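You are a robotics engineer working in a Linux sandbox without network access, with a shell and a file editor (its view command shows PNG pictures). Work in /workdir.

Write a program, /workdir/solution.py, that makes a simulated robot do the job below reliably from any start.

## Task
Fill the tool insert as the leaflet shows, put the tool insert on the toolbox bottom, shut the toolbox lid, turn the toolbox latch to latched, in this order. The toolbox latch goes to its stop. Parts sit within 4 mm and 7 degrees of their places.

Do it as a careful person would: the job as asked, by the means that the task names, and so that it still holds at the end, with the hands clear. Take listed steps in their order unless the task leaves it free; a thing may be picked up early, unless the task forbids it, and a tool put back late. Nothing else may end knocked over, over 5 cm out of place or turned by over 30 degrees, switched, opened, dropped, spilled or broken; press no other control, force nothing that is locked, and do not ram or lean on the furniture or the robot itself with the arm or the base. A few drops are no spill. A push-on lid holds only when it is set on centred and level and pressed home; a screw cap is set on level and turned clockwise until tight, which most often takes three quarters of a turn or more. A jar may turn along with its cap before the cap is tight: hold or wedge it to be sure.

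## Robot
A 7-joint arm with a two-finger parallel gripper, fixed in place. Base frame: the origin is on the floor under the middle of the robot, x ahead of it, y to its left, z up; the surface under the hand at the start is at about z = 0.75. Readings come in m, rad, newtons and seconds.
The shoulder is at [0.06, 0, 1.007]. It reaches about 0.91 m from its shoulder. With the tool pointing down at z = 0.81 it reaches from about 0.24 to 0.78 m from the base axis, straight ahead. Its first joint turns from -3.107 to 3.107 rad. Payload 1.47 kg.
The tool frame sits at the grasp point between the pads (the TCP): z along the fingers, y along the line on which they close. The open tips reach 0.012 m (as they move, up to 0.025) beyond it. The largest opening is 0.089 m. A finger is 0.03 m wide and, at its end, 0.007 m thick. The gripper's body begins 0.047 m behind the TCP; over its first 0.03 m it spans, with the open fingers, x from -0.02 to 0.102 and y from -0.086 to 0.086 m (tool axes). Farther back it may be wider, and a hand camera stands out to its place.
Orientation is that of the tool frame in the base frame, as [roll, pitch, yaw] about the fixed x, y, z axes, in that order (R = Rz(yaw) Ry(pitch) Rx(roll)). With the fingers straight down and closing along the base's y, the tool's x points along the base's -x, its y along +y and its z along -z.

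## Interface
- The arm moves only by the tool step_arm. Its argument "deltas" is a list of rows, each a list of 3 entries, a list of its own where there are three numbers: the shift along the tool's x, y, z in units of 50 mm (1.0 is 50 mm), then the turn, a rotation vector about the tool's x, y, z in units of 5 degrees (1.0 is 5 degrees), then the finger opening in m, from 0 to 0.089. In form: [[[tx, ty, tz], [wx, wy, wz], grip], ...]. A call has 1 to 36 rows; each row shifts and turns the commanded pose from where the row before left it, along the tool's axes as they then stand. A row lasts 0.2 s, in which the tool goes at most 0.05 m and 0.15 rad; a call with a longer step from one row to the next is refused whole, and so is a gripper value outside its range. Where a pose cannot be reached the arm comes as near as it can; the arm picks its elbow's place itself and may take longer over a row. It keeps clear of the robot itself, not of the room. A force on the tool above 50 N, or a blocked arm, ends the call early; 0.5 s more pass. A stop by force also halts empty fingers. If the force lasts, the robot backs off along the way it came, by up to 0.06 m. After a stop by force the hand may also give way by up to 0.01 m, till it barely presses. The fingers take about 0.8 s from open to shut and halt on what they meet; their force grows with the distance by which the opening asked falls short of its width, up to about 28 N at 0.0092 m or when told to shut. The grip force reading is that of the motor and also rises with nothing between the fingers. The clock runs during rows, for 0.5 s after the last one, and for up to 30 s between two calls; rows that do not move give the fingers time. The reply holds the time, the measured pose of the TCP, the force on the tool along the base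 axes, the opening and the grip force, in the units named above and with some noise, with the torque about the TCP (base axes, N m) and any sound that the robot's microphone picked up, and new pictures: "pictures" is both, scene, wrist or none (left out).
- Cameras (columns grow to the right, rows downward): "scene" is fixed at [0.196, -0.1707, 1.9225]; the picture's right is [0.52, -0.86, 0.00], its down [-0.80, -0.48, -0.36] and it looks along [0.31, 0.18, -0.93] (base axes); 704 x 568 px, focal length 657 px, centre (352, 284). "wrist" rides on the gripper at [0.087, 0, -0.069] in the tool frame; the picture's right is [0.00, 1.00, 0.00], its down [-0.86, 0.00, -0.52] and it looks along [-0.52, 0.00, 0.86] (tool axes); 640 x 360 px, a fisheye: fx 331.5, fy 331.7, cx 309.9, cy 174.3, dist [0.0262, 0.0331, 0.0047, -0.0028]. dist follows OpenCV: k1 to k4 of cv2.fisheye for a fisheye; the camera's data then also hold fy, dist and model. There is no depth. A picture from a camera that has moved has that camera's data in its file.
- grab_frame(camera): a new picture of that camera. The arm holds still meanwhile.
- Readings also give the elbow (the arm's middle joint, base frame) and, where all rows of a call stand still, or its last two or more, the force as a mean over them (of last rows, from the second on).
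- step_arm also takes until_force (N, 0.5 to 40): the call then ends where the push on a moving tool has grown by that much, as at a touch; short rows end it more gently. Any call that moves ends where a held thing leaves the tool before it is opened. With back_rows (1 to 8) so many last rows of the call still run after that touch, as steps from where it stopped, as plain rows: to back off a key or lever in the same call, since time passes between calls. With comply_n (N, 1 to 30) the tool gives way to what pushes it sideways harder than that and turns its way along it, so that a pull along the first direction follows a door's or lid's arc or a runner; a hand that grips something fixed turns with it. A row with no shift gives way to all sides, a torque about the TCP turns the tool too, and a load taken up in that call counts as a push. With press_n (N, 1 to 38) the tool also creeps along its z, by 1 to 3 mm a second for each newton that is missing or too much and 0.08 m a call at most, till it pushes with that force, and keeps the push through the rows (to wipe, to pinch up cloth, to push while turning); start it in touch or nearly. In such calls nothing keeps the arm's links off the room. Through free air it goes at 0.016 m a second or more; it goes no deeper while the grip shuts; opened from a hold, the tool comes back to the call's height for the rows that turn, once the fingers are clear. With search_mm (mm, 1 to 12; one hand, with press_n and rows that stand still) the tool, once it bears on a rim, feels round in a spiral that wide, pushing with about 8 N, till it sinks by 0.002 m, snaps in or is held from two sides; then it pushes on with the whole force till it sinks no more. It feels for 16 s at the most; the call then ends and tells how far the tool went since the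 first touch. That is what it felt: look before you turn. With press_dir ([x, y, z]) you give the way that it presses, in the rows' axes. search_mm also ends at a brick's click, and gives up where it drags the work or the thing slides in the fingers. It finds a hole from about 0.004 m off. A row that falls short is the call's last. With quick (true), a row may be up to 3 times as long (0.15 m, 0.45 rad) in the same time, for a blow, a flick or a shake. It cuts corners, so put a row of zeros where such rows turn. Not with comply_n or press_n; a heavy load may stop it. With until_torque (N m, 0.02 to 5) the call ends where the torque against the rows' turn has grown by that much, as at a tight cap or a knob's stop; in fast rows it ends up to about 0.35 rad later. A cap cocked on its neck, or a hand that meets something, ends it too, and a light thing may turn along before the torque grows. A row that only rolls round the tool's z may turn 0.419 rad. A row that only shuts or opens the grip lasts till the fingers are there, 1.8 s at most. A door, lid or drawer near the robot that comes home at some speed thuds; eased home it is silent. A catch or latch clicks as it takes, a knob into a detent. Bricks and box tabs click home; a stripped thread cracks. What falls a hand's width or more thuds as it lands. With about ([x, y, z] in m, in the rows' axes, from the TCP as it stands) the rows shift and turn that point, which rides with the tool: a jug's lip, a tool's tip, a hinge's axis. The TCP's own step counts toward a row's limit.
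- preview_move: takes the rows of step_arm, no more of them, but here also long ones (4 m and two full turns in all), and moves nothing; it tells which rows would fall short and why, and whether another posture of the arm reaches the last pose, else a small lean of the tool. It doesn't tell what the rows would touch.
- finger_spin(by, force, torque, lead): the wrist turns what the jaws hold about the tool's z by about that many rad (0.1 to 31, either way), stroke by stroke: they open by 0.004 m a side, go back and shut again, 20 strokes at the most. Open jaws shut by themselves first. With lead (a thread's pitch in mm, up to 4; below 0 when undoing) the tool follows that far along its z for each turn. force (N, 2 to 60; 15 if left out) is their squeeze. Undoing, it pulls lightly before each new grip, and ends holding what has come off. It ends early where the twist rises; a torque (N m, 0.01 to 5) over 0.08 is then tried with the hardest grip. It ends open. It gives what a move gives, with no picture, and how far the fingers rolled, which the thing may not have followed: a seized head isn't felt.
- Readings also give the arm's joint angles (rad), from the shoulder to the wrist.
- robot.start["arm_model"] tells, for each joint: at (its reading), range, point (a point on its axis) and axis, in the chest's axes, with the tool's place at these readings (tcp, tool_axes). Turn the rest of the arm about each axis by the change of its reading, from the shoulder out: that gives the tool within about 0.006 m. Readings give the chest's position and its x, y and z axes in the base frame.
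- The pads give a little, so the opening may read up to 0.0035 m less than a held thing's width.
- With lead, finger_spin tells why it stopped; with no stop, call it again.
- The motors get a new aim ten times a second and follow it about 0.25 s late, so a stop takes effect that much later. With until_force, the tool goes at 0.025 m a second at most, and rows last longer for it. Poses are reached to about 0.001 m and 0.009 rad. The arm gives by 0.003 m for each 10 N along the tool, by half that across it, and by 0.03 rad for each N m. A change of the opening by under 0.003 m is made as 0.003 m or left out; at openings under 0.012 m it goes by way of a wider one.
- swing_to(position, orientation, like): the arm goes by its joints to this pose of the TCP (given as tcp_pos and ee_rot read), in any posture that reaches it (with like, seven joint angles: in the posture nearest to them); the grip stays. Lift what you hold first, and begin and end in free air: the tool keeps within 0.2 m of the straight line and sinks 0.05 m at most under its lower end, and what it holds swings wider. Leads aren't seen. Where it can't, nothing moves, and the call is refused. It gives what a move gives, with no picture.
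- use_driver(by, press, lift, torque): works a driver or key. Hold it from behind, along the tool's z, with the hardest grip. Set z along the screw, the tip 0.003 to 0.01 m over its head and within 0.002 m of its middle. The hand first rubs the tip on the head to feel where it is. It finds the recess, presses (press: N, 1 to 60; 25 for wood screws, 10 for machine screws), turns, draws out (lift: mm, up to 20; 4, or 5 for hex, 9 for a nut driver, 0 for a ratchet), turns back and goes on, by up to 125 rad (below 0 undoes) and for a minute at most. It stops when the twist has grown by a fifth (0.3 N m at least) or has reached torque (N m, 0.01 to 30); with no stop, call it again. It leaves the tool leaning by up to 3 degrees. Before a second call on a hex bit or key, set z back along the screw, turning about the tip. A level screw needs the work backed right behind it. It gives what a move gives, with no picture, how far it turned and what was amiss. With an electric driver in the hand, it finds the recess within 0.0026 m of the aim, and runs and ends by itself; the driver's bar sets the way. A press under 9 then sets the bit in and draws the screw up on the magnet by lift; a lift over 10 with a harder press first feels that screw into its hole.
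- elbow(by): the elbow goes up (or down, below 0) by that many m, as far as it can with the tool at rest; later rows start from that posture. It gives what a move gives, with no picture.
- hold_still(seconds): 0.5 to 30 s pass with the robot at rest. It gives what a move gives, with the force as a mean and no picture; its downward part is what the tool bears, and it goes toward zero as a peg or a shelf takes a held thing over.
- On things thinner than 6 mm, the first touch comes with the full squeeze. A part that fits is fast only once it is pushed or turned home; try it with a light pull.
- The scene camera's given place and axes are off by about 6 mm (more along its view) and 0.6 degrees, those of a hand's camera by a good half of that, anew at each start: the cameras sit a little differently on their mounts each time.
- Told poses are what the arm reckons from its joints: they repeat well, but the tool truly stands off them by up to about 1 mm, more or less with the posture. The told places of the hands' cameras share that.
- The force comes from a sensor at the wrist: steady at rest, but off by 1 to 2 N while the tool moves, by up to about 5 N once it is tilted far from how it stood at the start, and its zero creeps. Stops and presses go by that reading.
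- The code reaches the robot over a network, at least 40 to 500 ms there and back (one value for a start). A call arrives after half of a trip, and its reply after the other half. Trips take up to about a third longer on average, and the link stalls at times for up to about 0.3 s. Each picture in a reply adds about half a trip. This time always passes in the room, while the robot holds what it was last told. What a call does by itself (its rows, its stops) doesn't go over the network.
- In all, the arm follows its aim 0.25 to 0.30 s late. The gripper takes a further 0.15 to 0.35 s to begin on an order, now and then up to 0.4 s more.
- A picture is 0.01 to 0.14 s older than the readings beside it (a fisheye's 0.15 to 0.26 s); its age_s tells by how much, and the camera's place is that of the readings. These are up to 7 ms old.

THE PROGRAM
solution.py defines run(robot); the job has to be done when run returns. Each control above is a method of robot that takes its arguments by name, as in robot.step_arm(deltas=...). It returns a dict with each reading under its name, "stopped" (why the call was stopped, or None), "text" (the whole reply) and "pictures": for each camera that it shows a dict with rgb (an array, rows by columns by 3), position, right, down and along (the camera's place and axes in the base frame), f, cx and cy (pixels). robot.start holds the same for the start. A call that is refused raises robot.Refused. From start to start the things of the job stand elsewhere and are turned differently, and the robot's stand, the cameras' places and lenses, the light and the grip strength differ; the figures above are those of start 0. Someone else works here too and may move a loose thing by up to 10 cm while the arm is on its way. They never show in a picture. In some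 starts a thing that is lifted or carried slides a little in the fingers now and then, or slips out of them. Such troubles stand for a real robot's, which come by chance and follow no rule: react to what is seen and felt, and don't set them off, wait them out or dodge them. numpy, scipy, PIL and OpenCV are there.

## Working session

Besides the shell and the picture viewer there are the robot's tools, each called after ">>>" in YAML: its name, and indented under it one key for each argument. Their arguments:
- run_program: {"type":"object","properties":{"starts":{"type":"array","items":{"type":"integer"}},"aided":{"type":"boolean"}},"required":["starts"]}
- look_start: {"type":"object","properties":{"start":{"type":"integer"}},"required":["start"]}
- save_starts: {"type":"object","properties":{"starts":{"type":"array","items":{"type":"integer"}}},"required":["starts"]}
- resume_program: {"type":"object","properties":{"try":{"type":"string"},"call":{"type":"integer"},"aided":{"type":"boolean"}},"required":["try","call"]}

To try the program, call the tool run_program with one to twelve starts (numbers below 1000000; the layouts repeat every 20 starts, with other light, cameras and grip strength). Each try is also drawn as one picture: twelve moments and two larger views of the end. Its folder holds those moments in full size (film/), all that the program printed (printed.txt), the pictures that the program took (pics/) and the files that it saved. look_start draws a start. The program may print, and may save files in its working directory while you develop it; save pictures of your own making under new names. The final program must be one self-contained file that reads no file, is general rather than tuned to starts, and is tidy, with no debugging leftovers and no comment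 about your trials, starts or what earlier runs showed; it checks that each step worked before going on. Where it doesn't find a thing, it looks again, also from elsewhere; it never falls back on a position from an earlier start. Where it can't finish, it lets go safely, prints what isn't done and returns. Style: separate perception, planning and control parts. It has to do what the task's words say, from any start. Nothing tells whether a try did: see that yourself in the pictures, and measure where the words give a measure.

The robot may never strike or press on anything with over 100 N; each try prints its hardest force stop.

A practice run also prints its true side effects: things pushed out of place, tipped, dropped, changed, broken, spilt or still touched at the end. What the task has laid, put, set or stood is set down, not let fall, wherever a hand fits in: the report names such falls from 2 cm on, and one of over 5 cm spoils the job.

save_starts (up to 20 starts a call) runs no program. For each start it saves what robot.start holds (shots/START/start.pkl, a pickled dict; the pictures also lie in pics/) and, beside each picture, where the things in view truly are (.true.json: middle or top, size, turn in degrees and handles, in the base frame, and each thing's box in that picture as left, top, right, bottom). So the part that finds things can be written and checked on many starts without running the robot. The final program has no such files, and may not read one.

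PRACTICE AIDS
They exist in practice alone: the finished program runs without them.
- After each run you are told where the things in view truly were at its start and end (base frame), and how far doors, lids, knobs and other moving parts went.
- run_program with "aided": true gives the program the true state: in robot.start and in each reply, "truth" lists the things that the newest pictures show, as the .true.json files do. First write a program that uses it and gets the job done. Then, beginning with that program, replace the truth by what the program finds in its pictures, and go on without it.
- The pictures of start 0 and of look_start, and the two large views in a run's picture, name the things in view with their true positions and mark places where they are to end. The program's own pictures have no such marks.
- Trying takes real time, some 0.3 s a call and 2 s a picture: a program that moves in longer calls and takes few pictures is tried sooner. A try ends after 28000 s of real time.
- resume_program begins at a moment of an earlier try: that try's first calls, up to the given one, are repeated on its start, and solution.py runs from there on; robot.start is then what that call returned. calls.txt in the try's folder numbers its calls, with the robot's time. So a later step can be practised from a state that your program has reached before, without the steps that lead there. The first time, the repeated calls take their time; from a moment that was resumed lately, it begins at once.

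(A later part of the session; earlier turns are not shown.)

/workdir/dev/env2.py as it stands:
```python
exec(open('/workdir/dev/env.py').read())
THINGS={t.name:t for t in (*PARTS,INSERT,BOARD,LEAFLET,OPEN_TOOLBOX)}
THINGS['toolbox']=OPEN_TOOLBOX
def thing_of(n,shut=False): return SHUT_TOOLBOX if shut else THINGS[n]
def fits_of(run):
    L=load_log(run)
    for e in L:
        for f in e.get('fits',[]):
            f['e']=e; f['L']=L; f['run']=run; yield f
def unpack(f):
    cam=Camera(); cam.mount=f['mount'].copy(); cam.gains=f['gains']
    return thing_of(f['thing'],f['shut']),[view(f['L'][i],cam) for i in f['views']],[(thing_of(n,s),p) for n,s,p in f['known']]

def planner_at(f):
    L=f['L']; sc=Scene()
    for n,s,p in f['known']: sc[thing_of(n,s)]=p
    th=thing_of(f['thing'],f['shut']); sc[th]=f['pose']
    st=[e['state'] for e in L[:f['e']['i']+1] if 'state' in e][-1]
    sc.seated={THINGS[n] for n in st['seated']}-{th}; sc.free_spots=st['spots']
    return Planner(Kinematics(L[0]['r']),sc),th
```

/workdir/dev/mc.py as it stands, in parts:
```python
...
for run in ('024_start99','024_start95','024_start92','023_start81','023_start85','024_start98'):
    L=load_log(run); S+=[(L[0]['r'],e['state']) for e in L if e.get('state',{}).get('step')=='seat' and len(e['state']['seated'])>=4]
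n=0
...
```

```bash
cd /workdir && cat src/c_planning.py
```

```text
# ======================================================================================
# Planning
# ======================================================================================

class Kinematics:
    """The arm's joints, from the model that the robot gives of itself."""
    LEVER = 150.0           # mm that count as much as one radian of the tool's turn
    STRAIGHT_ELBOW = 0.47

    def __init__(self, start):
        model = start["arm_model"]
        chest = frame(np.transpose(start["chest axes"]), 1000 * np.array(start["chest position"]))
        tool_axes = Rotation.from_matrix(np.transpose(model["tool_axes"])).as_matrix()
        self.given_at = np.array(model["at"])
        self.points = apply(chest, 1000 * np.array(model["point"]))
        self.axes = unit(np.array(model["axis"]) @ chest[:3, :3].T)
        self.tool = chest @ frame(tool_axes, 1000 * np.array(model["tcp"]))
        self.low, self.high = np.array(model["range"]).T
        self.low[3] = self.STRAIGHT_ELBOW
        self.shoulder = self.points[0]

    def forward(self, joints):
        """The tool's pose, and a point and the direction of each joint's axis."""
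        rotation, offset = np.eye(3), np.zeros(3)
        points, axes = [], []
        for point, axis, angle in zip(self.points, self.axes, joints - self.given_at):
            points.append(rotation @ point + offset)
            axes.append(rotation @ axis)
            rotation = rotation @ cv2.Rodrigues(axis * angle)[0]
            offset = points[-1] - rotation @ point
        return frame(rotation, offset) @ self.tool, np.array(points), np.array(axes)

    def _miss(self, joints, goal):
        tool, points, axes = self.forward(joints)
        miss = np.r_[goal[:3, 3] - tool[:3, 3], self.LEVER * turn_vector(goal[:3, :3] @ tool[:3, :3].T)]
        return miss, np.c_[np.cross(axes, tool[:3, 3] - points), self.LEVER * axes].T

    def bearing(self, point):
        return np.arctan2(point[1] - self.shoulder[1], point[0] - self.shoulder[0])

    def margin(self, joints):
        return min(np.min(joints - self.low), np.min(self.high - joints))

    def may_reach(self, goal):
        """A quick test that rules out goals far out of reach."""
        return norm(apply(goal, (0, 0, -247)) - self.shoulder) < 740

    def nearest(self, goal, joints, swivel):
        """Joints near the given ones that come closest to the goal, and by how much they miss it."""
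        joints = np.array(joints, float)
        for _ in range(40):
            miss, jacobian = self._miss(joints, goal)
            liked = np.clip(joints, self.low + 0.2, self.high - 0.2)
            weights = np.where(liked == joints, 0.0, 400.0)
            liked[2], weights[2] = swivel, 0.3
            step = np.linalg.solve(jacobian.T @ jacobian + np.diag(weights + 0.05),
                                   jacobian.T @ miss + weights * (liked - joints))
            joints += step * min(1.0, 0.35 / (np.abs(step).max() + 1e-9))
            if np.abs(step).max() < 1e-3:
                break
        return joints, norm(self._miss(joints, goal)[0])

    def solve(self, goal, swivel=0.0):
        """An elbow-up posture for the goal, clear of the joints' limits, or None."""
        bearing = self.bearing(goal[:3, 3])
        spin = wrap(bearing - np.arctan2(goal[0, 1], -goal[1, 1]))
        found = []
        for last in (spin, spin - np.copysign(2 * np.pi, spin)):
            if abs(last) < np.pi + 0.3:
                joints, miss = self.nearest(goal, (bearing, 0.5, swivel, 1.8, 0.0, 1.3, last), swivel)
                if miss < 0.5 and self.margin(joints) > 0.13 and abs(joints[2] - swivel) < 0.9:
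                    found.append(joints)
        return min(found, key=lambda joints: abs(joints[2] - swivel), default=None)

    def follow(self, joints, poses):
        """The postures that straight moves through these poses lead to, or None."""
        path = []
        for pose in poses:
            for _ in range(30):
                miss, jacobian = self._miss(joints, pose)
                if norm(miss) < 0.3:
                    break
                step = jacobian.T @ np.linalg.solve(jacobian @ jacobian.T + 25 * np.eye(6), miss)
                joints = joints + step * min(1.0, 0.1 / np.abs(step).max())
            if norm(miss) > 0.3 or self.margin(joints) < 0.05:
                return None
            path.append(joints)
        return path


def spheres_at(points, radius):
    return np.c_[points, np.broadcast_to(radius, len(points))]


def moved(pose, spheres):
    return spheres_at(apply(pose, spheres[:, :3]), spheres[:, 3])


def box_surface(bounds, spacing, faces=(0, 1, 2)):
    """Points on those of the box's faces that are square to these axes."""
    points = lattice(*(np.linspace(a, b, int(np.ceil((b - a) / spacing)) + 1) for a, b in bounds.T))
    return points[((points == bounds[0]) | (points == bounds[1]))[:, faces].any(axis=1)]


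def box_top(bounds, spacing):
    return box_surface(box(*bounds.T[:2], bounds[[1, 1], 2]), spacing)


@functools.cache
def spheres_of(thing):
    """Spheres that stand for the thing in its own frame; the large things are padded."""
    if thing.is_socket:
        ring = np.roll(circle(12), 1, axis=1) * (thing.width / 2 - 1)
        return spheres_at(np.vstack([ring + (x, 0, 0) for x in (-11.5, 0, 11.5)]), 1.0)
    if thing in SCREWDRIVERS:
        along = np.arange(thing.profile[0, 0] + 3, thing.profile[-1, 0], 4.0)
        return spheres_at(lattice(along, [0], [0]), thing.radius(along) + 0.3)
    if thing is INSERT:
        pegs = [(*socket.seat[:2, 3], PEG_HEIGHT - 2.5, 2.5) for socket in SOCKETS]
        points = np.vstack([box_top(b, 4.0) for b in INSERT_BOXES] + [box_top(PLATE, 6.0)])
        return np.vstack([spheres_at(points, 0.0), pegs])
    if thing is BOARD:
        return spheres_at(box_top(BOARD_SLAB + [[-1.5, -1.5, 0], [1.5, 1.5, 0]], 5.0), 0.0)
    if thing is LEAFLET:
        return spheres_at(apply(LEAFLET_LEAN, box_top(LEAFLET_CARD, 20.0)), 10.0)
    is_open = thing is OPEN_TOOLBOX
    points = [box_surface(BOX_BODY, 20.0, (0, 1)), apply(lid_pose(LID_OPEN * is_open), box_surface(LID_BODY, 20.0)),
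              box_surface(OPEN_TRAY if is_open else LATCH_SWEEP, 20.0)]
    return spheres_at(np.vstack(points), 10.0)


def box_distance(points, boxes):
    """Signed distances from each box to each point."""
    boxes = np.asarray(boxes)[:, None]
    beyond = np.maximum(boxes[:, :, 0] - points, points - boxes[:, :, 1])
    return norm(np.maximum(beyond, 0), axis=-1) + np.minimum(beyond.max(axis=-1), 0)


def hand_clearance(hand, gap, obstacles, within=45.0):
    """The least distance of the hand from the obstacles, up to `within`."""
    boxes = np.array(hand_boxes(gap))
    local = moved(inv(hand), obstacles)
    pad = within + local[:, 3:]
    near = (local[:, :3] > boxes.min(axis=(0, 1)) - pad) & (local[:, :3] < boxes.max(axis=(0, 1)) + pad)
    local = local[near.all(axis=1)]
    return (box_distance(local[:, :3], boxes) - local[:, 3]).min(initial=within)


def sphere_clearance(spheres, obstacles):
    distances = cdist(spheres[:, :3], obstacles[:, :3]) - spheres[:, 3:] - obstacles[:, 3]
    return min(distances.min(initial=np.inf), (spheres[:, 2] - spheres[:, 3]).min() - TABLE)


def lowest_point(hand, gap):
    return apply(hand, corners(hand_boxes(gap)))[:, 2].min()


class Scene(dict):
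    """The pose at which each thing was last seen."""

    def __init__(self):
        super().__init__()
        self.seated = set()         # the parts that ride in the insert
        self.free_spots = []

    def group(self, thing):
        return [thing, *self.seated] if thing is INSERT else [thing]

    def place(self, thing, pose):
        """Set the thing's pose, and move along what rides in it."""
        for rider in self.group(thing)[1:]:
            self[rider] = pose @ inv(self[thing]) @ self[rider]
        self[thing] = pose

    def on_insert(self, part):
        return part in self and beyond(INSERT, self[part][:3, 3], self.known()) < 0

    def known(self, *without):
        return [(thing, pose) for thing, pose in self.items() if thing not in without]

    def spheres(self, things):
        return np.vstack([np.zeros((0, 4))] + [moved(self[thing], spheres_of(thing)) for thing in things])

    def obstacles(self, without=None):
        return self.spheres([thing for thing in self if thing not in self.group(without)])


# ---- Ways to hold things and places to put them

HOVER = 70.0
OPEN_TO_TAKE = 9.0
OPEN_TO_LEAVE = 4.0
STRAIGHT_DOWN = np.array([(0, 0, HOVER), (0, 0, 25), (0, 0, 0)])
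UNDER_THE_HANDLE = np.array([(-6, 0, HOVER), (-6, 0, 25), (-6, 0, 17), (0, 0, 13), (0, 0, 0)])
PAST_THE_TRAY = np.array([(-3, 0, 150), (-3, 0, 100), (-3, 0, 62), (0, 0, 46), (0, 0, 0)])


@dataclass
class Errand:
    """A thing's way from where it is to one of several places."""
    thing: Thing
    holds: list             # (cost, the thing's pose in the hand)
    places: list            # (cost, the thing's pose on the carrier)
    carrier: Thing = None   # None for the table
    way_in: np.ndarray = None       # offsets from the place, along the carrier's axes, from the hover down
    by_the_ends: bool = False       # whether the fingers close along the thing instead of across it

    @property
    def width(self):
        return SOCKET_LENGTH if self.by_the_ends else self.thing.width


def hold(pose, point, hand, gap, depth):
    """How a thing at this pose lies in a hand, turned so, whose lowest corner is `depth` under the point."""
    hand = shift(*point) @ hand @ shift(z=-finger_tip(gap))
    return inv(shift(z=point[2] - depth - lowest_point(hand, gap)) @ hand) @ pose


def bite(part, held):
    """Over how many millimetres the pads reach past the axis where the part is thickest."""
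    along = np.arange(*part.profile[[0, -1], 0])
    thick = along[part.radius(along) > part.profile[:, 1].max() - 0.4]
    x, _, z = apply(held, lattice(thick, [0], [0])).T
    return np.count_nonzero((np.abs(x) < 14) & (z < finger_tip(part.width) - 1.5))


def level_holds(part, pitches, slides, shallow=(3.5,)):
    """Holds across a part that lies along the x axis."""
    pose, holds = frame(part.rests[-1][:3, :3]), []
    depths = {min(8.0, part.width / 2 - spare) for spare in (2.0, 3.5)} | set(shallow)
    for heading, pitch, slide, depth in itertools.product((0, np.pi), pitches, slides, depths):
        held = hold(pose, apply(pose, (part.grip_at + slide, 0, 0)), hand_pose(heading, pitch * DEG), part.width, depth)
        cost = abs(pitch / 10) ** 1.5 + (slide / 8) ** 2 + 2 * (max(depths) - depth) ** 0.5 + 0.5 * (heading == 0)
        if bite(part, held) >= 3:
            holds.append((cost + 8 / bite(part, held), held))
    return holds


def upright_holds(socket):
    pose = axis_pose((0, 0, 0), 0.0, np.pi / 2)
    return [((pitch / 10) ** 2 + (slide / 6) ** 2 + ((15 - depth) / 3.5) ** 2,
             hold(pose, (slide, 0, 12.5), hand_pose(0.0, pitch * DEG), socket.width, depth))
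            for pitch, slide, depth in itertools.product((0, -10, 10, 20), (0, -6, 6, 10), (15.0, 11.0, 7.0))]


def end_holds(socket):
    """Holds on the two ends of a socket that lies along the x axis."""
    radius = socket.width / 2
    return [(2 * slide ** 2 + 2 * (radius - 2 - depth) ** 0.5,
             hold(np.eye(4), (0, slide * (18 - radius), 0), hand_pose(heading), SOCKET_LENGTH, depth))
            for heading, slide, depth in itertools.product((np.pi / 2, -np.pi / 2), (0, -0.5, 0.5, -1, 1),
                                                           (radius - 2, 2.0))]


def tilting_holds(socket, hex_up):
    """Holds that leave the hand clear of the table with the socket lying, and standing hex end up or down."""
    pose = turn(z=0.0 if hex_up else np.pi)
    return [(cost, hold(pose, (slide, 0, 0), hand_pose(np.pi, pitch * DEG), socket.width, socket.width / 2 - 1.5))
            for cost, slide, pitch in ((0.0, -2.0, 63), (1.0, -0.7, 55))]


def handle_holds():
    return [(abs(pitch) / 10, hold(np.eye(4), HANDLE.mean(axis=0), hand_pose(heading, pitch * DEG), INSERT.width, 12.0))
            for heading, pitch in itertools.product((np.pi / 2, -np.pi / 2), (0, -10, 10, 20))]


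def pinched(held):
    """The pose that a part takes once the flat pads have drawn its axis into their middle plane."""
    axis = unit(held[:3, 0] * (1, 0, 1))
    side = np.array([0.0, -np.copysign(1.0, axis[0]), 0.0])
    return frame(np.c_[axis, side, np.cross(axis, side)], held[:3, 3] * (1, 0, 1))


def stances(thing, pose, rolls=(0,)):
    """The pose, turned about the thing's axis in the ways that leave it the same, with their costs."""
    if thing.is_socket and stands(pose):
        return [(0.0, pose @ turn(x=spin)) for spin in np.arange(0, 360, 15) * DEG]
    return [(3 * (roll / 10) ** 2, pose @ turn(x=roll * DEG)) for roll in rolls]


def seat_errand(part):
    holds = upright_holds(part) if part.is_socket else level_holds(part, (0, -10, 10, -20, 20, 30), (0, -8, 8))
    return Errand(part, holds, stances(part, part.seat), INSERT, UNDER_THE_HANDLE if part is TESTER else STRAIGHT_DOWN)


def stow_errand():
    places = [(0.0, shift(2, 0, BOX_FLOOR + PLATE_TOP) @ turn(z=side * np.pi / 2)) for side in (1, -1)]
    return Errand(INSERT, handle_holds(), places, OPEN_TOOLBOX, PAST_THE_TRAY)


# ---- The hand's paths at the lid and the latch, in the toolbox's frame

OPEN_AT_TOOLBOX = 48.0


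def on_lid_tab(angle):
    """The hand as it pinches the lid's tab; it pitches so as to stay clear of the lid and the table."""
    pitch = np.interp(angle, (0, 65 * DEG, LID_OPEN), (80 * DEG, 100 * DEG, 45 * DEG))
    return shift(*apply(lid_pose(angle), (-150.8, 0, 4.5))) @ hand_pose(0.0, pitch) @ shift(12.5, 0, -21.5)


def lid_arc():
    """The lid's way from open to shut; it is eased home."""
    return [on_lid_tab(angle * DEG) for angle in np.r_[np.arange(120, 5, -2.5), np.arange(5, -0.1, -0.5)]]


def drawn_back(hand):
    return hand @ shift(z=-40)


def latch_lift():
    """The pinch that swings the hanging latch out."""
    pinch = shift(*apply(turn(y=8 * DEG), (0, 0, -24))) @ hand_pose(0.0, 70 * DEG) @ shift(-4, 0, -18)
    return [shift(*LATCH_PIVOT) @ turn(y=angle * DEG) @ pinch for angle in range(0, 61, 3)]


def latch_push():
    """The path on which the shut fingers push the latch up from below."""
    return [shift(*LATCH_PIVOT) @ shift(x, 0, z) @ hand_pose(0.0, 70 * DEG) @ shift(-15.5, 0, -25)
            for x, z in ((-55, -29), (-12, -29), (-13, -22), (-14, -15), (-17, -5), (-18, 4), (-55, -6))]


def latch_twist():
    """The pinch that twists the latch over its catch to its stop, without pushing the box."""
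    pinch = shift(z=12) @ hand_pose(0.0, 4 * DEG) @ shift(-15.5, 0, -24.5)
    return [shift(*LATCH_PIVOT) @ turn(y=-angle * DEG) @ pinch for angle in range(47, -8, -2)]


class Planner:
    def __init__(self, kinematics, scene):
        self.kinematics = kinematics
        self.scene = scene
        self.times_chosen = collections.Counter()

    def arm_clearance(self, joints, obstacles):
        tool, points, _ = self.kinematics.forward(joints)
        wrist = apply(tool, lattice([0], [0], (-170, -210, -247)))
        return sphere_clearance(spheres_at(np.vstack([wrist, np.linspace(points[5], points[3], 9)]), 48.0), obstacles)

    def clearance(self, joints, gap, obstacles, load=None):
        """Least distance of the arm, the hand and what it holds from all else."""
        hand = self.kinematics.forward(joints)[0]
        least = min(hand_clearance(hand, gap, obstacles), lowest_point(hand, gap) - TABLE,
                    self.arm_clearance(joints, obstacles))
        return least if load is None else min(least, sphere_clearance(moved(hand, load), obstacles))

    def posture(self, poses, obstacles, swivel=0.0):
        """Joints for the first pose from which straight moves lead through the others, or None."""
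        joints = self.kinematics.solve(poses[0], swivel)
        path = None if joints is None else self.kinematics.follow(joints, poses)
        return joints if path is not None and all(self.arm_clearance(q, obstacles) > 5 for q in path) else None

    def easy_postures(self, poses, obstacles):
        """Postures for the first pose from which straight moves lead through the others, the easiest first."""
        rated = []
        for swivel in (0.0, 0.3, -0.3, 0.6, -0.6, 0.9, -0.9):
            joints = self.posture(poses, obstacles, swivel)
            if joints is not None:
                path = self.kinematics.follow(joints, poses)
                margin = min(0.45, *map(self.kinematics.margin, path))
                rated.append((0.02 * np.abs(np.diff(path, axis=0)).sum() + 0.05 * abs(swivel) - margin, joints))
        return [joints for _, joints in sorted(rated, key=lambda option: option[0])]

    def route(self, start, goal, gap, held=None):
        """Postures to go through from start to goal, as low as is safe."""
        obstacles, load = self.scene.obstacles(without=held), None
        ends = [self.kinematics.forward(q)[0] for q in (start, goal)]
        if held is not None:
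            load = moved(inv(ends[0]), self.scene.spheres(self.scene.group(held)))
            load = load[::len(load) // 250 + 1]
        at_ends = [self.clearance(q, gap, obstacles, load) for q in (start, goal)]

        def raised(joints, level):
            hand = self.kinematics.forward(joints)[0]
            inward = unit((self.kinematics.shoulder - hand[:3, 3]) * (1, 1, 0))
            for retreat in (0, 25, 50, 100) if level > hand[2, 3] + 5 else ():
                above = shift(*(retreat * inward + (level - hand[2, 3]) * UP)) @ hand
                found, miss = self.kinematics.nearest(above, joints, joints[2])
                if miss < 1 and self.kinematics.margin(found) > 0.1:
                    return found
            return joints

        def spare_room(postures):
            """Clearance beyond what is asked: 25 mm, less close to the two ends."""
            least = np.inf
            for a, b in zip(postures, postures[1:]):
                for joints in np.linspace(a, b, int(np.abs((b - a) * (8, 8, 5, 5, 3, 3, 2)).max() * 4) + 3)[1:]:
                    hand = self.kinematics.forward(joints)[0]
                    asked = min(25.0, *(room - 3 + 0.15 * norm((hand - end)[:2, 3])
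                                        for room, end in zip(at_ends, ends)))
                    least = min(least, self.clearance(joints, gap, obstacles, load) - asked)
                    if least < -20:
                        return least
            return least

        options = []
        for level in (0, 840, 870, 910, 960, 1020, 1080, 1150):
            postures = [start, raised(start, level), raised(goal, level), goal]
            postures = [start] + [b for a, b in zip(postures, postures[1:]) if a is not b]
            options.append((spare_room(postures), level, postures[1:]))
            if options[-1][0] >= 0:
                break
        return max(options, key=lambda option: option[:2])[2]

    def level_carry(self, start, postures, held):
        """The hand's poses on a route, set so that the thing held in this way stays level."""
        poses = []
        for a, b in zip([start, *postures], postures):
            for joints in np.linspace(a, b, int(np.abs(b - a).max() / 0.15) + 2)[1:]:
                poses.append(level_frame(self.kinematics.forward(joints)[0] @ held) @ inv(held))
        return poses

    def viewpoint(self, target, distance, heading, pitches, gap, held=None, shunned=()):
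        """A hand pose and posture from which the camera can safely look at the target, or None.

        It keeps near to the distance, the heading and the first pitches, and looks along none of the shunned ways.
        """
        obstacles, options = self.scene.obstacles(without=held), []
        for side, (rank, pitch), stretch in itertools.product(range(-160, 181, 20), enumerate(pitches), (1, 1.25, 1.5)):
            hand = hand_pose(heading + side * DEG, pitch * DEG)
            hand[:3, 3] = target - apply(hand, CAMERA_AT + stretch * distance * CAMERA_LOOKS)
            nearest = min((norm(way - hand[:3, :3] @ CAMERA_LOOKS) for way in shunned), default=1.0)
            if self.kinematics.may_reach(hand) and lowest_point(hand, gap) > TABLE + 35:
                options.append((abs(side) / 30 + 0.3 * rank + 8 * (stretch - 1) + 30 * max(0.0, 0.5 - nearest), hand))
        for _, hand in sorted(options, key=lambda option: option[0]):
            joints = self.posture([hand], obstacles) if hand_clearance(hand, gap, obstacles) > 20 else None
            if joints is not None:
                return hand, joints
        return None

    def close_looks(self, thing):
        """The (target, distance, heading, pitches) of two views that together tell the thing's pose well."""
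        pose = self.scene[thing]
        target, heading = pose[:3, 3], heading_of(pose)
        if thing is OPEN_TOOLBOX:
            return [(apply(pose, (45, 0, 115)), 290, heading, pitches) for pitches in ((31, 20, 45), (65, 55, 45))]
        if thing is SHUT_TOOLBOX:
            return [(apply(pose, (-40, 0, 100)), 280, heading, pitches) for pitches in ((45, 55, 31), (75, 65, 55))]
        if thing.is_socket and not stands(pose):
            return [(target, 160, heading + side, (-10, 0, 10)) for side in (0, np.pi)]
        if thing.is_socket or thing is BOARD:
            distance, pitches = (170, (5, 13, 57, 66)) if thing.is_socket else (210, (-5, 5, 15, 57))
            return [(target, distance, self.kinematics.bearing(target) + side * DEG, pitches) for side in (70, -70)]
        return [(target, 230 if thing is INSERT else 190, heading + side * DEG, (5, 15, 31, 57)) for side in (90, -90)]

    def looks_at_pegs(self):
        pose = self.scene[INSERT]
        return [(apply(pose, (84, 0, 15)), 200, heading_of(pose) + side * DEG, (0, 8, 15)) for side in (-45, 45)]

    def carrier_pose(self, errand):
        return self.scene[errand.carrier] if errand.carrier else np.eye(4)

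    def way_down(self, errand, hand):
        """The hand's poses from the hover down to this one, with the errand's thing in it."""
        return [shift(*self.carrier_pose(errand)[:3, :3] @ offset) @ hand for offset in errand.way_in]

    def way_to_place(self, errand, place, held):
        return self.way_down(errand, self.carrier_pose(errand) @ place @ inv(held))

    def way_to_grasp(self, errand, grasp):
        """The empty hand's poses from the hover down to this grasp, which is given in the thing's frame."""
        return [shift(z=height) @ self.scene[errand.thing] @ grasp for height in (errand.way_in[0, 2], 25, 0)]

    @staticmethod
    def _crowding(way, gap, obstacles, give):
        """The cost of coming down this way, by how little room it leaves."""
        room = np.inf if lowest_point(way[-1], gap) + give > TABLE + 1 else -np.inf
        for hand in way[::-1]:
            if room + give >= 0.3:
                room = min(room, hand_clearance(hand, gap, obstacles, within=3.5))
        return np.inf if room + give < 0.3 else 0.8 * (3.5 - room) ** 2

    def _cheapest(self, options, gap, obstacles, limit, give=0.0):
        """Of the (cost, choice, way), the (cost with crowding, choice) that is least and in reach, or None."""
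        rated = [(cost + self._crowding(way, gap, obstacles, give), cost, choice, way) for cost, choice, way in options
                 if cost < limit and self.kinematics.may_reach(way[-1])]
        best = None
        for at_least, cost, choice, way in sorted(rated, key=lambda option: option[0]):
            if at_least < limit:
                steps = np.concatenate([np.linspace(a, b, 8) for a, b in zip(way, way[1:])])
                cost += self._crowding(steps, gap, obstacles, give)
                if cost < limit and self.posture(way, obstacles) is not None:
                    best, limit = (cost, choice), cost - 0.05
        return best

    def place_for(self, errand, held, give=0.0, limit=np.inf):
        """The (cost, place) that suits a thing held so, or None. The fingers may nudge things by `give`."""
        options = [(cost, place, self.way_to_place(errand, place, held)) for cost, place in errand.places]
        return self._cheapest(options, errand.width + OPEN_TO_LEAVE, self.scene.obstacles(errand.thing), limit, give)

    def grasp_for(self, errand):
        """The best grasp, in the thing's frame, from which the errand can be done, or None.

        A hold gets dearer each time it is chosen, so that one that doesn't work isn't repeated for ever.
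        """
        thing, best, least = errand.thing, None, np.inf
        pose, obstacles = self.scene[thing], self.scene.obstacles(thing)
        turns = stances(thing, pose, (0,) if thing is INSERT else (0, -5, 5, -10, 10, -15, 15))
        for cost, held in sorted(errand.holds, key=lambda option: option[0]):
            cost += 0.5 * self.times_chosen[held.tobytes()] ** 2
            grasps = [(extra, inv(pose) @ stance @ inv(held)) for extra, stance in turns]
            options = [(extra, grasp, self.way_to_grasp(errand, grasp)) for extra, grasp in grasps]
            take = self._cheapest(options, errand.width + OPEN_TO_TAKE, obstacles, least - cost)
            put = take and self.place_for(errand, held, limit=least - cost - take[0])
            if put:
                best, chosen, least = take[1], held, cost + take[0] + put[0]
        if best is not None:
            self.times_chosen[chosen.tobytes()] += 1
        return best

    def table_errand(self, part, holds, rests, by_the_ends=False):
        """To a free spot of the table, in one of these rests; a lying part lies square to the arm."""
        others = self.scene.obstacles(part)
        spots = [spot for spot in self.scene.free_spots if cdist([spot], others[:, :3]).min() > 95]
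        spots.sort(key=lambda spot: norm(spot - self.scene[part][:3, 3]))
        places = []
        for spot, rest in itertools.product(spots[:3], rests):
            for side in (90,) if stands(rest) else (90, -90):
                places += stances(part, shift(*spot[:2]) @ turn(z=self.kinematics.bearing(spot) + side * DEG) @ rest)
        return Errand(part, holds, places, None, STRAIGHT_DOWN, by_the_ends)

    def errands_aside(self, thing):
        """The ways to bring a thing, as it stands or lies, to where there is more room."""
        pose = self.scene[thing]
        if thing is INSERT:
            others = self.scene.obstacles(INSERT)
            places = [shift(*45 * way) @ pose for way in circle(8)]
            rooms = [cdist(apply(place, box_top(PLATE, 10.0)), others[:, :3]).min() for place in places]
            yield Errand(INSERT, handle_holds(), [(100 / room, place) for room, place in zip(rooms, places) if room > 20],
                         None, STRAIGHT_DOWN)
        elif stands(pose):
            flip = turn(z=np.pi * (rise_of(pose) < 0))
            holds = [(cost, held @ flip) for cost, held in upright_holds(thing)]
            yield self.table_errand(thing, holds, [thing.rests[0] @ flip])
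        else:
            holds = level_holds(thing, (0, -15, 15, -30, 30), (0, -6, 6, -12, 12, -18, 18), shallow=(3.5, 2.0))
            yield self.table_errand(thing, holds, thing.rests[-1:])
            if thing.is_socket:
                yield self.table_errand(thing, end_holds(thing), thing.rests[-1:], by_the_ends=True)

    def blockers(self, part):
        """The loose things that keep the fingers off the part, first those of the grasp that needs fewest moved."""
        scene = self.scene
        loose = [other for other in PARTS if other in scene and other is not part]
        if not scene.on_insert(part):
            loose = [other for other in loose if other not in scene.seated] + [INSERT]
        spheres = {thing: scene.spheres(scene.group(thing)) for thing in loose}
        fixed = scene.spheres(set(scene).difference([part], *map(scene.group, loose)))
        options = []
        for errand in self.errands_aside(part):
            gap = errand.width + OPEN_TO_TAKE
            for (_, held), (_, stance) in itertools.product(errand.holds, stances(part, scene[part])[::2]):
                way = [shift(z=height) @ stance @ inv(held) for height in (HOVER, 25, 12, 0)]
                if self._crowding(way, gap, fixed, 0.0) < np.inf and self.posture(way, fixed) is not None:
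                    options.append([thing for thing in loose if self._crowding(way, gap, spheres[thing], 0.0) == np.inf])
        return dict.fromkeys(thing for option in sorted(options, key=len) for thing in option)

    def errands_for(self, part):
        """What may be done next to bring the part to its seat, in order of preference.

        A socket has to be stood hex end up first. Failing that, room is made: on the insert, then round the part.
        """
        pose = self.scene[part]
        if not part.is_socket or rise_of(pose) > np.pi / 4:
            yield seat_errand(part)
        elif stands(pose):
            yield self.table_errand(part, tilting_holds(part, hex_up=False), part.rests[1:])
        else:
            yield self.table_errand(part, tilting_holds(part, hex_up=True), part.rests[:1])
        strays = [other for other in PARTS if other not in (part, *self.scene.seated) and self.scene.on_insert(other)]
        for thing in [part, *strays] if self.scene.on_insert(part) else [*strays, part]:
            yield from self.errands_aside(thing)
        for thing in self.blockers(part):
            yield from self.errands_aside(thing)
```

```bash
cd /workdir && cat src/d_control.py src/e_job.py
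```

```text
# ======================================================================================
# Control
# ======================================================================================

class Arm:
    """Moves the hand and keeps the latest readings."""
    MAX_ROWS = 36

    def __init__(self, robot):
        self.robot = robot
        self.heard = ""
        self._read(robot.start)
        self.aim = self.pose
        self.opening = min(self.gap, 89.0)

    def _read(self, reply):
        rotation = Rotation.from_euler("xyz", reply["ee_rot"]).as_matrix()
        self.pose = frame(rotation, 1000 * np.array(reply["tcp_pos"]))
        self.joints = np.array(reply["joint angles"])
        self.gap = 1000 * reply["finger_gap"]
        self.stopped = reply["stopped"]
        self.heard += str(reply.get("heard", ""))
        return reply

    def _row(self, step=np.eye(4)):
        return [(step[:3, 3] / 50).tolist(), (turn_vector(step) / (5 * DEG)).tolist(), self.opening / 1000]

    def _rows(self, poses):
        return [self._row(inv(a) @ b) for a, b in zip(poses, poses[1:])]

    def _send(self, rows, pictures="none", **options):
        return self._read(self.robot.step_arm(deltas=rows, pictures=pictures, **options))

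    def can_follow(self, poses):
        """Whether the robot expects to get through these poses from where it is."""
        return "every row is in reach" in self.robot.preview_move(deltas=self._rows([self.aim, *poses]))["text"]

    def move(self, *poses, step=20.0, turn_step=5 * DEG, **options):
        """Go straight through the poses, at most `step` a row. Tells whether the hand got there."""
        points = [self.aim]
        for pose in poses:
            start = points[-1]
            way, twist = pose[:3, 3] - start[:3, 3], turn_vector(inv(start) @ pose)
            count = max(1, int(np.ceil(max(norm(way) / step, norm(twist) / turn_step) - 1e-6)))
            points += [shift(*way * i / count) @ start @ turn(*twist * i / count) for i in range(1, count + 1)]
        for first in range(0, len(points) - 1, self.MAX_ROWS):
            stretch = points[first:first + self.MAX_ROWS + 1]
            self._send(self._rows(stretch), **options)
            off = inv(stretch[-1]) @ self.pose
            if self.stopped or norm(off[:3, 3]) > 6 or norm(turn_vector(off)) > 4 * DEG:
                self.aim = self.pose
                return False
            self.aim = stretch[-1]
        return True

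    def lag(self, point):
        """By how much this point of the hand is short of its aim, along the table."""
        return (apply(self.aim, point) - apply(self.pose, point)) * (1, 1, 0)

    def feel_for_hole(self, radius, force):
        """Press straight down and feel round until what the hand holds sinks. Returns how far it sank."""
        height = self.pose[2, 3]
        self._send([self._row()] * 5, press_n=force, search_mm=radius, press_dir=(-self.aim[2, :3]).tolist())
        self.aim = self.pose
        return height - self.pose[2, 3]

    def swing(self, pose, joints):
        """Go by the joints to this pose in this posture. Tells whether the hand got there."""
        try:
            self._read(self.robot.swing_to(position=(pose[:3, 3] / 1000).tolist(),
                                           orientation=Rotation.from_matrix(pose[:3, :3]).as_euler("xyz").tolist(),
                                           like=joints.tolist()))
        except self.robot.Refused:
            return False
        arrived = not self.stopped and norm((self.pose - pose)[:3, 3]) < 8
        self.aim = pose if arrived else self.pose
        return arrived

    def fingers(self, opening):
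        self.opening = float(opening)
        self._send([self._row()] * 4)

    def look(self):
        """A picture of the wrist camera with the hand at rest."""
        return self._send([self._row()] * 3, pictures="wrist")["pictures"]["wrist"]


# ======================================================================================
# The job
# ======================================================================================

class Setback(Exception):
    """A step didn't work."""


class NoWay(Setback):
    """The arm has no way to a pose."""


class GaveUp(Exception):
    """A step didn't work however often it was tried."""


class Worker:
    """The robot's skills: it travels, finds things, and takes and puts them."""

    def __init__(self, robot):
        self.arm, self.camera, self.scene = Arm(robot), Camera(), Scene()
        self.kinematics = Kinematics(robot.start)
        self.planner = Planner(self.kinematics, self.scene)
        self.errand = None      # the errand of the thing in the hand
        self.held = None        # that thing's pose in the hand
        self.missed = {}        # for a thing, the ways along which it has just been looked at in vain

    @property
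    def carried(self):
        return self.errand and self.errand.thing

    def on_table(self, bearing, radius):
        return (self.kinematics.shoulder + apply(turn(z=bearing), (radius, 0, 0))) * (1, 1, 0) + TABLE * UP

    # ---- Travelling

    def feel_load(self):
        """Note where the thing in the hand now is, or that it has slipped out."""
        thing = self.carried
        if thing:
            pose = self.arm.pose @ self.held
            self.scene.place(thing, pose)
            if self.arm.gap < 0.45 * self.errand.width:
                self.errand = None
                self.scene.place(thing, shift(*pose[:2, 3]) @ turn(z=heading_of(pose)) @ thing.rests[0])
                raise Setback(f"the {thing.name} slipped out of the fingers")

    def move(self, *poses, **options):
        arrived = self.arm.move(*poses, **options)
        self.feel_load()
        if not arrived:
            raise Setback("the hand was stopped on its way")

    def lower(self, *poses, step=3.0):
        self.move(*poses, step=step, turn_step=1.5 * DEG, until_force=5)

    def swing(self, hand, joints, halvings=2):
        start = self.arm.joints
        arrived = self.arm.swing(hand, joints)
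        self.feel_load()
        if not arrived:
            if self.arm.stopped:
                raise Setback("the arm was stopped on its way")
            if not halvings:
                raise NoWay("the arm couldn't swing over")
            middle = (start + joints) / 2
            self.swing(self.kinematics.forward(middle)[0], middle, halvings - 1)
            self.swing(hand, joints, halvings - 1)

    def travel(self, hand, joints):
        if joints is None:
            raise NoWay("the place is out of reach")
        route = self.planner.route(self.arm.joints, joints, self.arm.gap, self.carried)
        if self.carried is INSERT:
            poses = self.planner.level_carry(self.arm.joints, route, self.held)
            self.move(*poses[:-1], hand, step=14, turn_step=4 * DEG, until_force=10)
            return
        for stop in route:
            self.swing(hand if stop is joints else self.kinematics.forward(stop)[0], stop)

    def back_off(self):
        """Come free after a setback: open what holds nothing, and go up."""
        if not self.carried:
            self.arm.fingers(max(self.arm.opening, min(self.arm.gap + 8, 89)))
        if self.arm.aim[2, 2] > -np.cos(45 * DEG):
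            self.arm.move(drawn_back(self.arm.aim), step=5.0, until_force=10)
        lift = TABLE + 90 - lowest_point(self.arm.aim, self.arm.gap)
        if lift > 0:
            self.arm.move(shift(z=lift) @ self.arm.aim, step=5.0, until_force=10)

    # ---- Finding things

    def look(self):
        view = View(self.arm.look(), self.camera, self.arm.pose, self.arm.gap)
        self.feel_load()
        return view

    def look_at(self, target, distance, heading, pitches, shunned=()):
        """A view of the target from about this side, or None if there is no safe one."""
        found = self.planner.viewpoint(target, distance, heading, pitches, self.arm.gap, self.carried, shunned)
        try:
            self.travel(*found or (None, None))
        except NoWay:
            return None
        return self.look()

    def views_of(self, plans, shunned=()):
        """The views that these (target, distance, heading, pitches) give, each along another way."""
        views = []
        for plan in plans:
            views += filter(None, [self.look_at(*plan, [*shunned, *(view.way for view in views)])])
        return views

    def close_views(self, thing):
        return self.views_of(self.planner.close_looks(thing), self.missed.get(thing, ()))

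    def sight(self, thing, views, target, span=130):
        """Find the thing in the views: where it was last seen, else up to `span` from the target."""
        fit = locate(thing, self.scene[thing], views, self.scene.known(thing)) if thing in self.scene else None
        if views and (fit is None or np.mean(fit.support) < 0.72 or fit.colour < 0.2):
            found = detect(thing, views, square_around(target, span), self.scene.known(*self.scene.group(thing)))
            fit = max(filter(None, (fit, found)), key=lambda fit: fit.score, default=None)
        if fit:
            self.scene.place(thing, fit.pose)
        return fit is not None

    def sight_neighbours(self, thing, views):
        """Find the loose parts that were last seen near the thing, and those of its kind not yet seen."""
        target = self.scene[thing][:3, 3]
        for part in PARTS:
            if part in self.scene:
                may_be_near = norm(self.scene[part][:3, 3] - target) < 120
            else:
                may_be_near = part.is_socket == thing.is_socket
            if may_be_near and part not in (thing, self.carried, *self.scene.seated):
                self.sight(part, views, target)

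    def measure(self, thing):
        """Fit the thing in two close views, and anew if they were badly aimed. Returns the views, or None."""
        for _ in range(3):
            expected, views = self.scene[thing], self.close_views(thing)
            missed = self.missed.pop(thing, [])
            if not self.sight(thing, views, expected[:3, 3]):
                self.missed[thing] = missed[-2:] + [view.way for view in views]
                return None
            distance, angle = apart(expected, self.scene[thing])
            if distance < 25 and np.sin(angle) < 0.4:
                break
        self.sight_neighbours(thing, views)
        return views

    def find(self, thing):
        """Measure the thing where it was last seen; failing that, look for it round there and all over the table."""
        views = thing in self.scene and self.measure(thing)
        last = self.scene[thing if thing in self.scene else INSERT][:3, 3]
        targets = [self.on_table(bearing * DEG, radius) for bearing in range(-100, 76, 25) for radius in (420, 660)]
        distance = 300 if isinstance(thing, Part) else 450
        for target in [last, *sorted(targets, key=lambda target: norm(target - last))]:
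            if not views:
                view = self.look_at(target, distance, self.kinematics.bearing(target), (15, 31, 45))
                views = view and self.sight(thing, [view], target, 0.8 * distance) and self.measure(thing)
        if not views:
            raise Setback(f"the {thing.name} can't be found")
        return views

    def keep_up_with(self, thing, view, least=0.5, clear=0.7):
        """Correct the thing's pose by a view on the way to it. Only a fit with clear support may move it far."""
        pose, known = self.scene[thing], self.scene.known(thing)
        fit = track(thing, pose, [view], (3, 3, 0, 0, 0, 0.05 * (not stands(pose))), 6, known, least=least)
        if fit is None and showing(thing, pose, [view], known):
            raise Setback(f"the {thing.name} isn't where it was")
        if fit and (fit.support[0] > clear or apart(pose, fit.pose)[0] < 1.2):
            self.scene.place(thing, fit.pose)

    # ---- Taking and putting

    def take(self, errand, grasp):
        thing = errand.thing
        self.scene.seated.discard(thing)
        self.arm.fingers(errand.width + OPEN_TO_TAKE)
        way = self.planner.way_to_grasp(errand, grasp)
        self.travel(way[0], self.planner.posture(way, self.scene.obstacles(thing)))
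        for stage, step in ((1, 4.0), (2, 1.5)):
            self.keep_up_with(thing, self.look())
            self.lower(self.planner.way_to_grasp(errand, grasp)[stage], step=step)
        self.arm.fingers(0)
        if not errand.width - 5.5 < self.arm.gap < errand.width + 2:
            raise Setback(f"the fingers didn't get hold of the {thing.name}")
        self.errand, self.held = errand, inv(self.arm.pose) @ self.scene[thing]
        if thing is not INSERT and not errand.by_the_ends:
            self.held = pinched(self.held)
        self.check_hold(self.look(), resting=True)
        self.move(*self.planner.way_down(errand, self.arm.aim)[-2::-1], step=6.0)

    def check_hold(self, view, resting=False):
        """See how the thing now lies in the fingers."""
        thing = self.carried
        pads = self.arm.pose @ shift(z=finger_tip(self.errand.width) - 5)
        fit = track_in_hand(thing, self.scene[thing], view, pads, self.scene.known(thing), resting)
        if fit:
            self.held = inv(self.arm.pose) @ fit.pose
            self.feel_load()

    def put(self):
        errand, thing = self.errand, self.carried
        found = (self.planner.place_for(errand, self.held)
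                 or self.planner.place_for(errand, self.held, give=2.0 if errand.carrier else 12.0))
        if found is None:
            raise Setback(f"the {thing.name} can't be put in its place as it is held")
        way = self.planner.way_to_place(errand, found[1], self.held)
        self.travel(way[0], self.planner.posture(way, self.scene.obstacles(thing)))
        for stage in (0, 1):
            if stage:
                self.lower(way[1], step=4.0)
            view = self.look()
            self.check_hold(view)
            if errand.carrier:
                self.keep_up_with(errand.carrier, view)
            way = self.planner.way_to_place(errand, found[1], self.held)
        self.lower(*way[1:-1], shift(z=13) @ way[-1], step=1.5)
        self.set_down(way[-1])
        place = self.planner.carrier_pose(errand) @ found[1]
        if errand.carrier and thing.is_socket:
            self.work_onto_peg(place)
        self.let_go()
        self.scene.place(thing, place)
        self.move(*way[-2::-1], step=6.0)

    def set_down(self, hand):
        """Go the last stretch by touch."""
        aim = shift(*0.7 * self.arm.lag(self.held[:3, 3])) @ hand
        self.arm.move(shift(z=12.5) @ aim, shift(z=-3) @ aim, step=0.6, until_force=3.5)
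        self.feel_load()

    def work_onto_peg(self, place):
        """After an early touch, see whether the socket has slid in the fingers; if not, feel round for the peg."""
        socket, limit = self.carried, place[2, 3] + 5
        if self.scene[socket][2, 3] > limit:
            self.check_hold(self.look())
        if self.scene[socket][2, 3] > limit:
            sunk = self.arm.feel_for_hole(3, 8)
            self.feel_load()
            if self.scene[socket][2, 3] > limit and sunk < PEG_HEIGHT - 4:
                raise Setback(f"the {socket.name} didn't go down over its peg")

    def let_go(self):
        self.arm.fingers(self.errand.width + OPEN_TO_LEAVE)
        self.errand = None

    def deliver(self):
        """Put the thing in the hand in its place. After a setback, look anew, but never tilt the insert for it."""
        for tries_left in (2, 1, 0):
            try:
                return self.put()
            except Setback as setback:
                if not (self.carried and tries_left) or self.errand.carrier is OPEN_TOOLBOX:
                    raise
                print("Setback:", setback)
                self.back_off()
                if self.errand.carrier:
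                    self.find(self.errand.carrier)

    def put_aside(self, taken_from):
        """Put the thing in the hand on a free spot, the insert back; failing that, down where it is."""
        thing = self.carried
        self.back_off()
        self.errand = (Errand(INSERT, [], [(0.0, taken_from)], None, STRAIGHT_DOWN) if thing is INSERT
                       else self.planner.table_errand(thing, [], thing.rests, self.errand.by_the_ends))
        try:
            self.deliver()
        finally:
            if self.carried:
                self.arm.move(shift(z=TABLE - lowest_point(self.arm.aim, self.arm.gap)) @ self.arm.aim,
                              step=2.0, until_force=3.5)
                self.feel_load()
                self.let_go()

    def do_errand(self, errands):
        """Do the first of the errands for which there is a grasp. It ends with the hand empty."""
        for errand in errands:
            grasp, taken_from = self.planner.grasp_for(errand), self.scene[errand.thing]
            if grasp is not None:
                try:
                    self.take(errand, grasp)
                    return self.deliver()
                finally:
                    if self.carried:
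                        self.put_aside(taken_from)
        raise Setback("the fingers have no room")

    # ---- Moving what is hinged to the toolbox; the ways are given in its frame

    def begin_at(self, toolbox, way):
        """Go to the beginning of the way in a posture that allows all of it."""
        poses = [self.scene[toolbox] @ hand for hand in way]
        for joints in self.planner.easy_postures(poses, self.scene.obstacles(toolbox)):
            self.travel(poses[0], joints)
            if self.arm.can_follow(poses[::len(poses) // 35 + 1][1:] + poses[-1:]):
                self.keep_up_with(toolbox, self.look(), least=0.35, clear=0.78)
                return
        raise Setback("the arm has no posture for this move")

    def along(self, toolbox, way, **options):
        self.move(*(self.scene[toolbox] @ hand for hand in way), **options)

    def lead(self, toolbox, way, squeezed):
        """Pinch what is at the way's start, lead it along if it is there, and draw back."""
        self.arm.fingers(OPEN_AT_TOOLBOX)
        self.begin_at(toolbox, [drawn_back(way[0]), *way, drawn_back(way[-1])])
        try:
            self.along(toolbox, way[:1], step=3.0, until_force=5)
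            self.arm.fingers(squeezed)
            if self.arm.gap > squeezed + 1:
                self.along(toolbox, way[1:])
        finally:
            self.arm.fingers(OPEN_AT_TOOLBOX)
            self.arm.move(drawn_back(self.arm.aim), step=8.0)


class Job(Worker):
    """The task's steps, each with its check."""

    def attempt(self, step, *things, tries):
        """Repeat a step until it tells that it is done."""
        trouble = "its check failed"
        for _ in range(tries):
            try:
                if step(*things):
                    return
            except (Setback, self.arm.robot.Refused) as setback:
                trouble = setback
                print("Setback:", setback)
                self.back_off()
        raise GaveUp(trouble)

    def survey(self):
        """Look over the table from high up until the insert and the toolbox are found. Returns the views."""
        shots = []
        for bearings in ((30, -5, -40, -70), (-105, 65), (100, -140)):
            for bearing in np.array(bearings) * DEG:
                self.travel(*self.planner.viewpoint(self.on_table(bearing, 560), 470, bearing, [31], self.arm.gap)
                            or (None, None))
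                shots.append((self.arm.look(), self.camera, self.arm.pose, self.arm.gap))
            self.camera.balance([shot[0] for shot in shots[:3]])
            views, area = [View(*shot) for shot in shots], square_around(self.kinematics.shoulder, 900)
            self.scene.clear()
            for thing, cell in ((OPEN_TOOLBOX, 8), (LEAFLET, 8), (INSERT, 4), (BOARD, 4)):
                score, pose = search(thing, thing.rests[0], views, area, cell, self.scene.known())[0]
                if score > 0.5:
                    self.scene[thing] = pose
            if INSERT in self.scene and OPEN_TOOLBOX in self.scene:
                return views
        raise Setback("the tool insert and the open toolbox can't both be found")

    def learn_camera_mount(self):
        """Calibrate the camera by views of the insert from above and from four sides."""
        target = self.scene[INSERT][:3, 3]
        view = self.look_at(target, 300, self.kinematics.bearing(target), (31, 20))
        score, pose = search(INSERT, INSERT.rests[0], [view], square_around(target, 150), 3)[0] if view else (0, None)
        if score < 0.4:
            raise Setback("the tool insert isn't where it was")
        self.scene[INSERT] = pose
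        views = [self.look_at(apply(pose, (60, 0, 0)), 190, heading_of(pose) + side * DEG, (15, 0, 25))
                 for side in (-90, 0, 90, 180)]
        pose = calibrate(self.camera, INSERT, pose, [view, *filter(None, views)])
        if pose is None:
            raise Setback("the views of the tool insert don't agree")
        self.scene[INSERT] = pose

    def take_stock(self):
        """Note where the things are, and where the table is free."""
        overview = self.survey()
        self.learn_camera_mount()
        for part in SCREWDRIVERS:
            self.sight(part, overview, self.on_table(-40 * DEG, 520), 480)
        if BOARD in self.scene:
            target, views = self.scene[BOARD][:3, 3], self.close_views(BOARD)
            for thing in (BOARD, *SOCKETS):
                self.sight(thing, views, target)
        spots = [self.on_table(bearing * DEG, radius) for bearing in range(-75, 61, 5) for radius in (420, 480, 540)]
        self.scene.free_spots = bare_table(overview, spots)
        return True

    def note_seat(self, part):
        """Tell whether the part was last seen in its seat, and note it."""
        distance, angle = apart(self.scene[part], self.scene[INSERT] @ part.seat)
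        if distance < (2.7 if part.is_socket else 3.2) and angle < 5 * DEG:
            self.scene.seated.add(part)
        return part in self.scene.seated

    def check_seat(self, part, views):
        """Tell whether the views show the part in its seat, and note it."""
        self.scene.seated.discard(part)
        fit = track_in_seat(part, self.scene[INSERT] @ part.seat, views, self.scene.known(part))
        if fit:
            self.scene[part] = fit.pose
        return fit is not None and self.note_seat(part)

    def seat(self, part):
        """Bring the part into its seat, or one step nearer to it. Tells whether it is seated."""
        views = self.find(part)
        if part.is_socket:
            self.scene[part] = hex_first(part, self.scene[part], views)
        if self.scene.on_insert(part):
            self.keep_up_with(INSERT, views[-1])
            if self.note_seat(part):
                return True
        self.do_errand(self.planner.errands_for(part))
        if apart(self.scene[part], self.scene[INSERT] @ part.seat)[0] > 15:
            return False
        view = self.look()
        self.keep_up_with(INSERT, view)
        return self.check_seat(part, [view])

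    def fill_insert(self):
        for part in PARTS * 2:
            if part not in self.scene.seated:
                self.attempt(self.seat, part, tries=12)
        views = self.find(INSERT)
        for part in SCREWDRIVERS:
            self.check_seat(part, views)
        views = self.views_of(self.planner.looks_at_pegs())
        self.sight(INSERT, views, self.scene[INSERT][:3, 3], 40)
        for part in SOCKETS:
            self.check_seat(part, views)
        return len(self.scene.seated) == len(PARTS)

    def insert_is_stowed(self):
        return norm(apply(inv(self.scene[OPEN_TOOLBOX]), self.scene[INSERT][:3, 3])[:2]) < 8

    def parts_stayed_seated(self):
        """Look down into the toolbox from several sides, until each part has shown in its seat."""
        unseen, target = PARTS, self.scene[INSERT][:3, 3]
        for side in (0, 90, -90, 45, -45):
            view = self.look_at(target, 260, heading_of(self.scene[OPEN_TOOLBOX]) + side * DEG, (31, 25, 38))
            if view and self.sight(INSERT, [view], target, 40):
                unseen = [part for part in unseen if not self.check_seat(part, [view])]
            if not unseen:
                return True
        return False

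    def stow_insert(self):
        self.find(OPEN_TOOLBOX)
        if not self.insert_is_stowed():
            self.attempt(self.fill_insert, tries=2)
            self.do_errand([stow_errand()])
        return self.parts_stayed_seated() and self.insert_is_stowed()

    def lid_is_shut(self):
        """Measure the toolbox as a shut one; if it doesn't look so, note it as open again."""
        self.scene[SHUT_TOOLBOX] = self.scene.pop(OPEN_TOOLBOX)
        if not self.measure(SHUT_TOOLBOX):
            self.scene[OPEN_TOOLBOX] = self.scene.pop(SHUT_TOOLBOX)
        return SHUT_TOOLBOX in self.scene

    def shut_lid(self):
        self.find(OPEN_TOOLBOX)
        try:
            self.lead(OPEN_TOOLBOX, lid_arc(), 31)
        except Setback as setback:
            print("Setback:", setback)
        self.arm.heard = ""
        return self.lid_is_shut()

    def push_latch_up(self):
        way = latch_push()
        self.arm.fingers(0)
        self.begin_at(SHUT_TOOLBOX, way)
        self.along(SHUT_TOOLBOX, way[1:2], step=6.0, until_force=8)
        self.along(SHUT_TOOLBOX, way[2:-1], step=2.0)
        self.along(SHUT_TOOLBOX, way[-1:], step=8.0)

    def is_latched(self):
        views = self.find(SHUT_TOOLBOX)
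        return "click" in self.arm.heard and tab_is_covered(self.scene[SHUT_TOOLBOX], views)

    def turn_latch(self):
        if self.is_latched():
            return True
        self.lead(SHUT_TOOLBOX, latch_lift(), 33)
        self.push_latch_up()
        self.lead(SHUT_TOOLBOX, latch_twist(), 30)
        return self.is_latched()

    def run(self):
        steps = {"finding the things": self.take_stock, "filling the tool insert": self.fill_insert,
                 "putting the insert into the toolbox": self.stow_insert,
                 "shutting the lid": self.shut_lid, "latching the toolbox": self.turn_latch}
        for index, step in enumerate(steps.values()):
            try:
                self.attempt(step, tries=3)
            except GaveUp as trouble:
                print(f"Not done: {', '.join(list(steps)[index:])} ({trouble}).")
                return
        print("Done.")


def run(robot):
    Job(robot).run()
```

```bash
cd /workdir && sed -i "s/and len(e\['state'\]\['seated'\])>=4\]/and 4<=len(e['state']['seated'])<10]/" dev/mc.py && nproc && (for s in 1 2 3 4; do timeout 500 python dev/mc.py $s 40 > v/mc$s.txt 2>&1 & done; wait; cat v/mc?.txt)
```

```text
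2
('insert', 'STUCK') white socket [77. 47.  8.] 127
('table-edge', 'STUCK') yellow socket [185.  87.   3.] 32
Traceback (most recent call last):
  File "/workdir/dev/mc.py", line 13, in <module>
    part=[p for p in SOCKETS if p not in sc.seated][0]; r=part.width/2
         ~~~~~~~~~~~~~~~~~~~~~~~~~~~~~~~~~~~~~~~~~~^^^
IndexError: list index out of range
Traceback (most recent call last):
  File "/workdir/dev/mc.py", line 13, in <module>
    part=[p for p in SOCKETS if p not in sc.seated][0]; r=part.width/2
         ~~~~~~~~~~~~~~~~~~~~~~~~~~~~~~~~~~~~~~~~~~^^^
IndexError: list index out of range
('table-edge', 'STUCK') red socket [ 326. -129.    2.] 92
('table-edge', 'STUCK') yellow socket [ 86. 116.   3.] 86
('table-edge', 'STUCK') pink socket [-60. 130.   5.] -87
('table-edge', 'STUCK') pink socket [ 21. 192.   5.] -174
('insert', 'STUCK') purple socket [83. -9.  8.] -87
Traceback (most recent call last):
  File "/workdir/dev/mc.py", line 13, in <module>
    part=[p for p in SOCKETS if p not in sc.seated][0]; r=part.width/2
         ~~~~~~~~~~~~~~~~~~~~~~~~~~~~~~~~~~~~~~~~~~^^^
IndexError: list index out of range
('table-edge', 'STUCK') red socket [193.  92.   2.] 41
('insert', 'STUCK') white socket [84. 50.  8.] 173
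('table-edge', 'STUCK') green socket [130. 250.   4.] 94
('table-edge', 'STUCK') red socket [129. 244.   3.] 88
('board', 'level') 7
('board', 'tilt') 2
('insert', 'STUCK') 1
('insert', 'level') 3
('insert', 'tilt') 1
('table', 'level') 3
('table', 'tilt') 1
('table-edge', 'STUCK') 3
('table-edge', 'ends') 13
('table-edge', 'insert ends') 1
('table-edge', 'insert level') 1
('table-edge', 'insert nb ends') 1
('table-edge', 'level') 3
20.590683698654175
```

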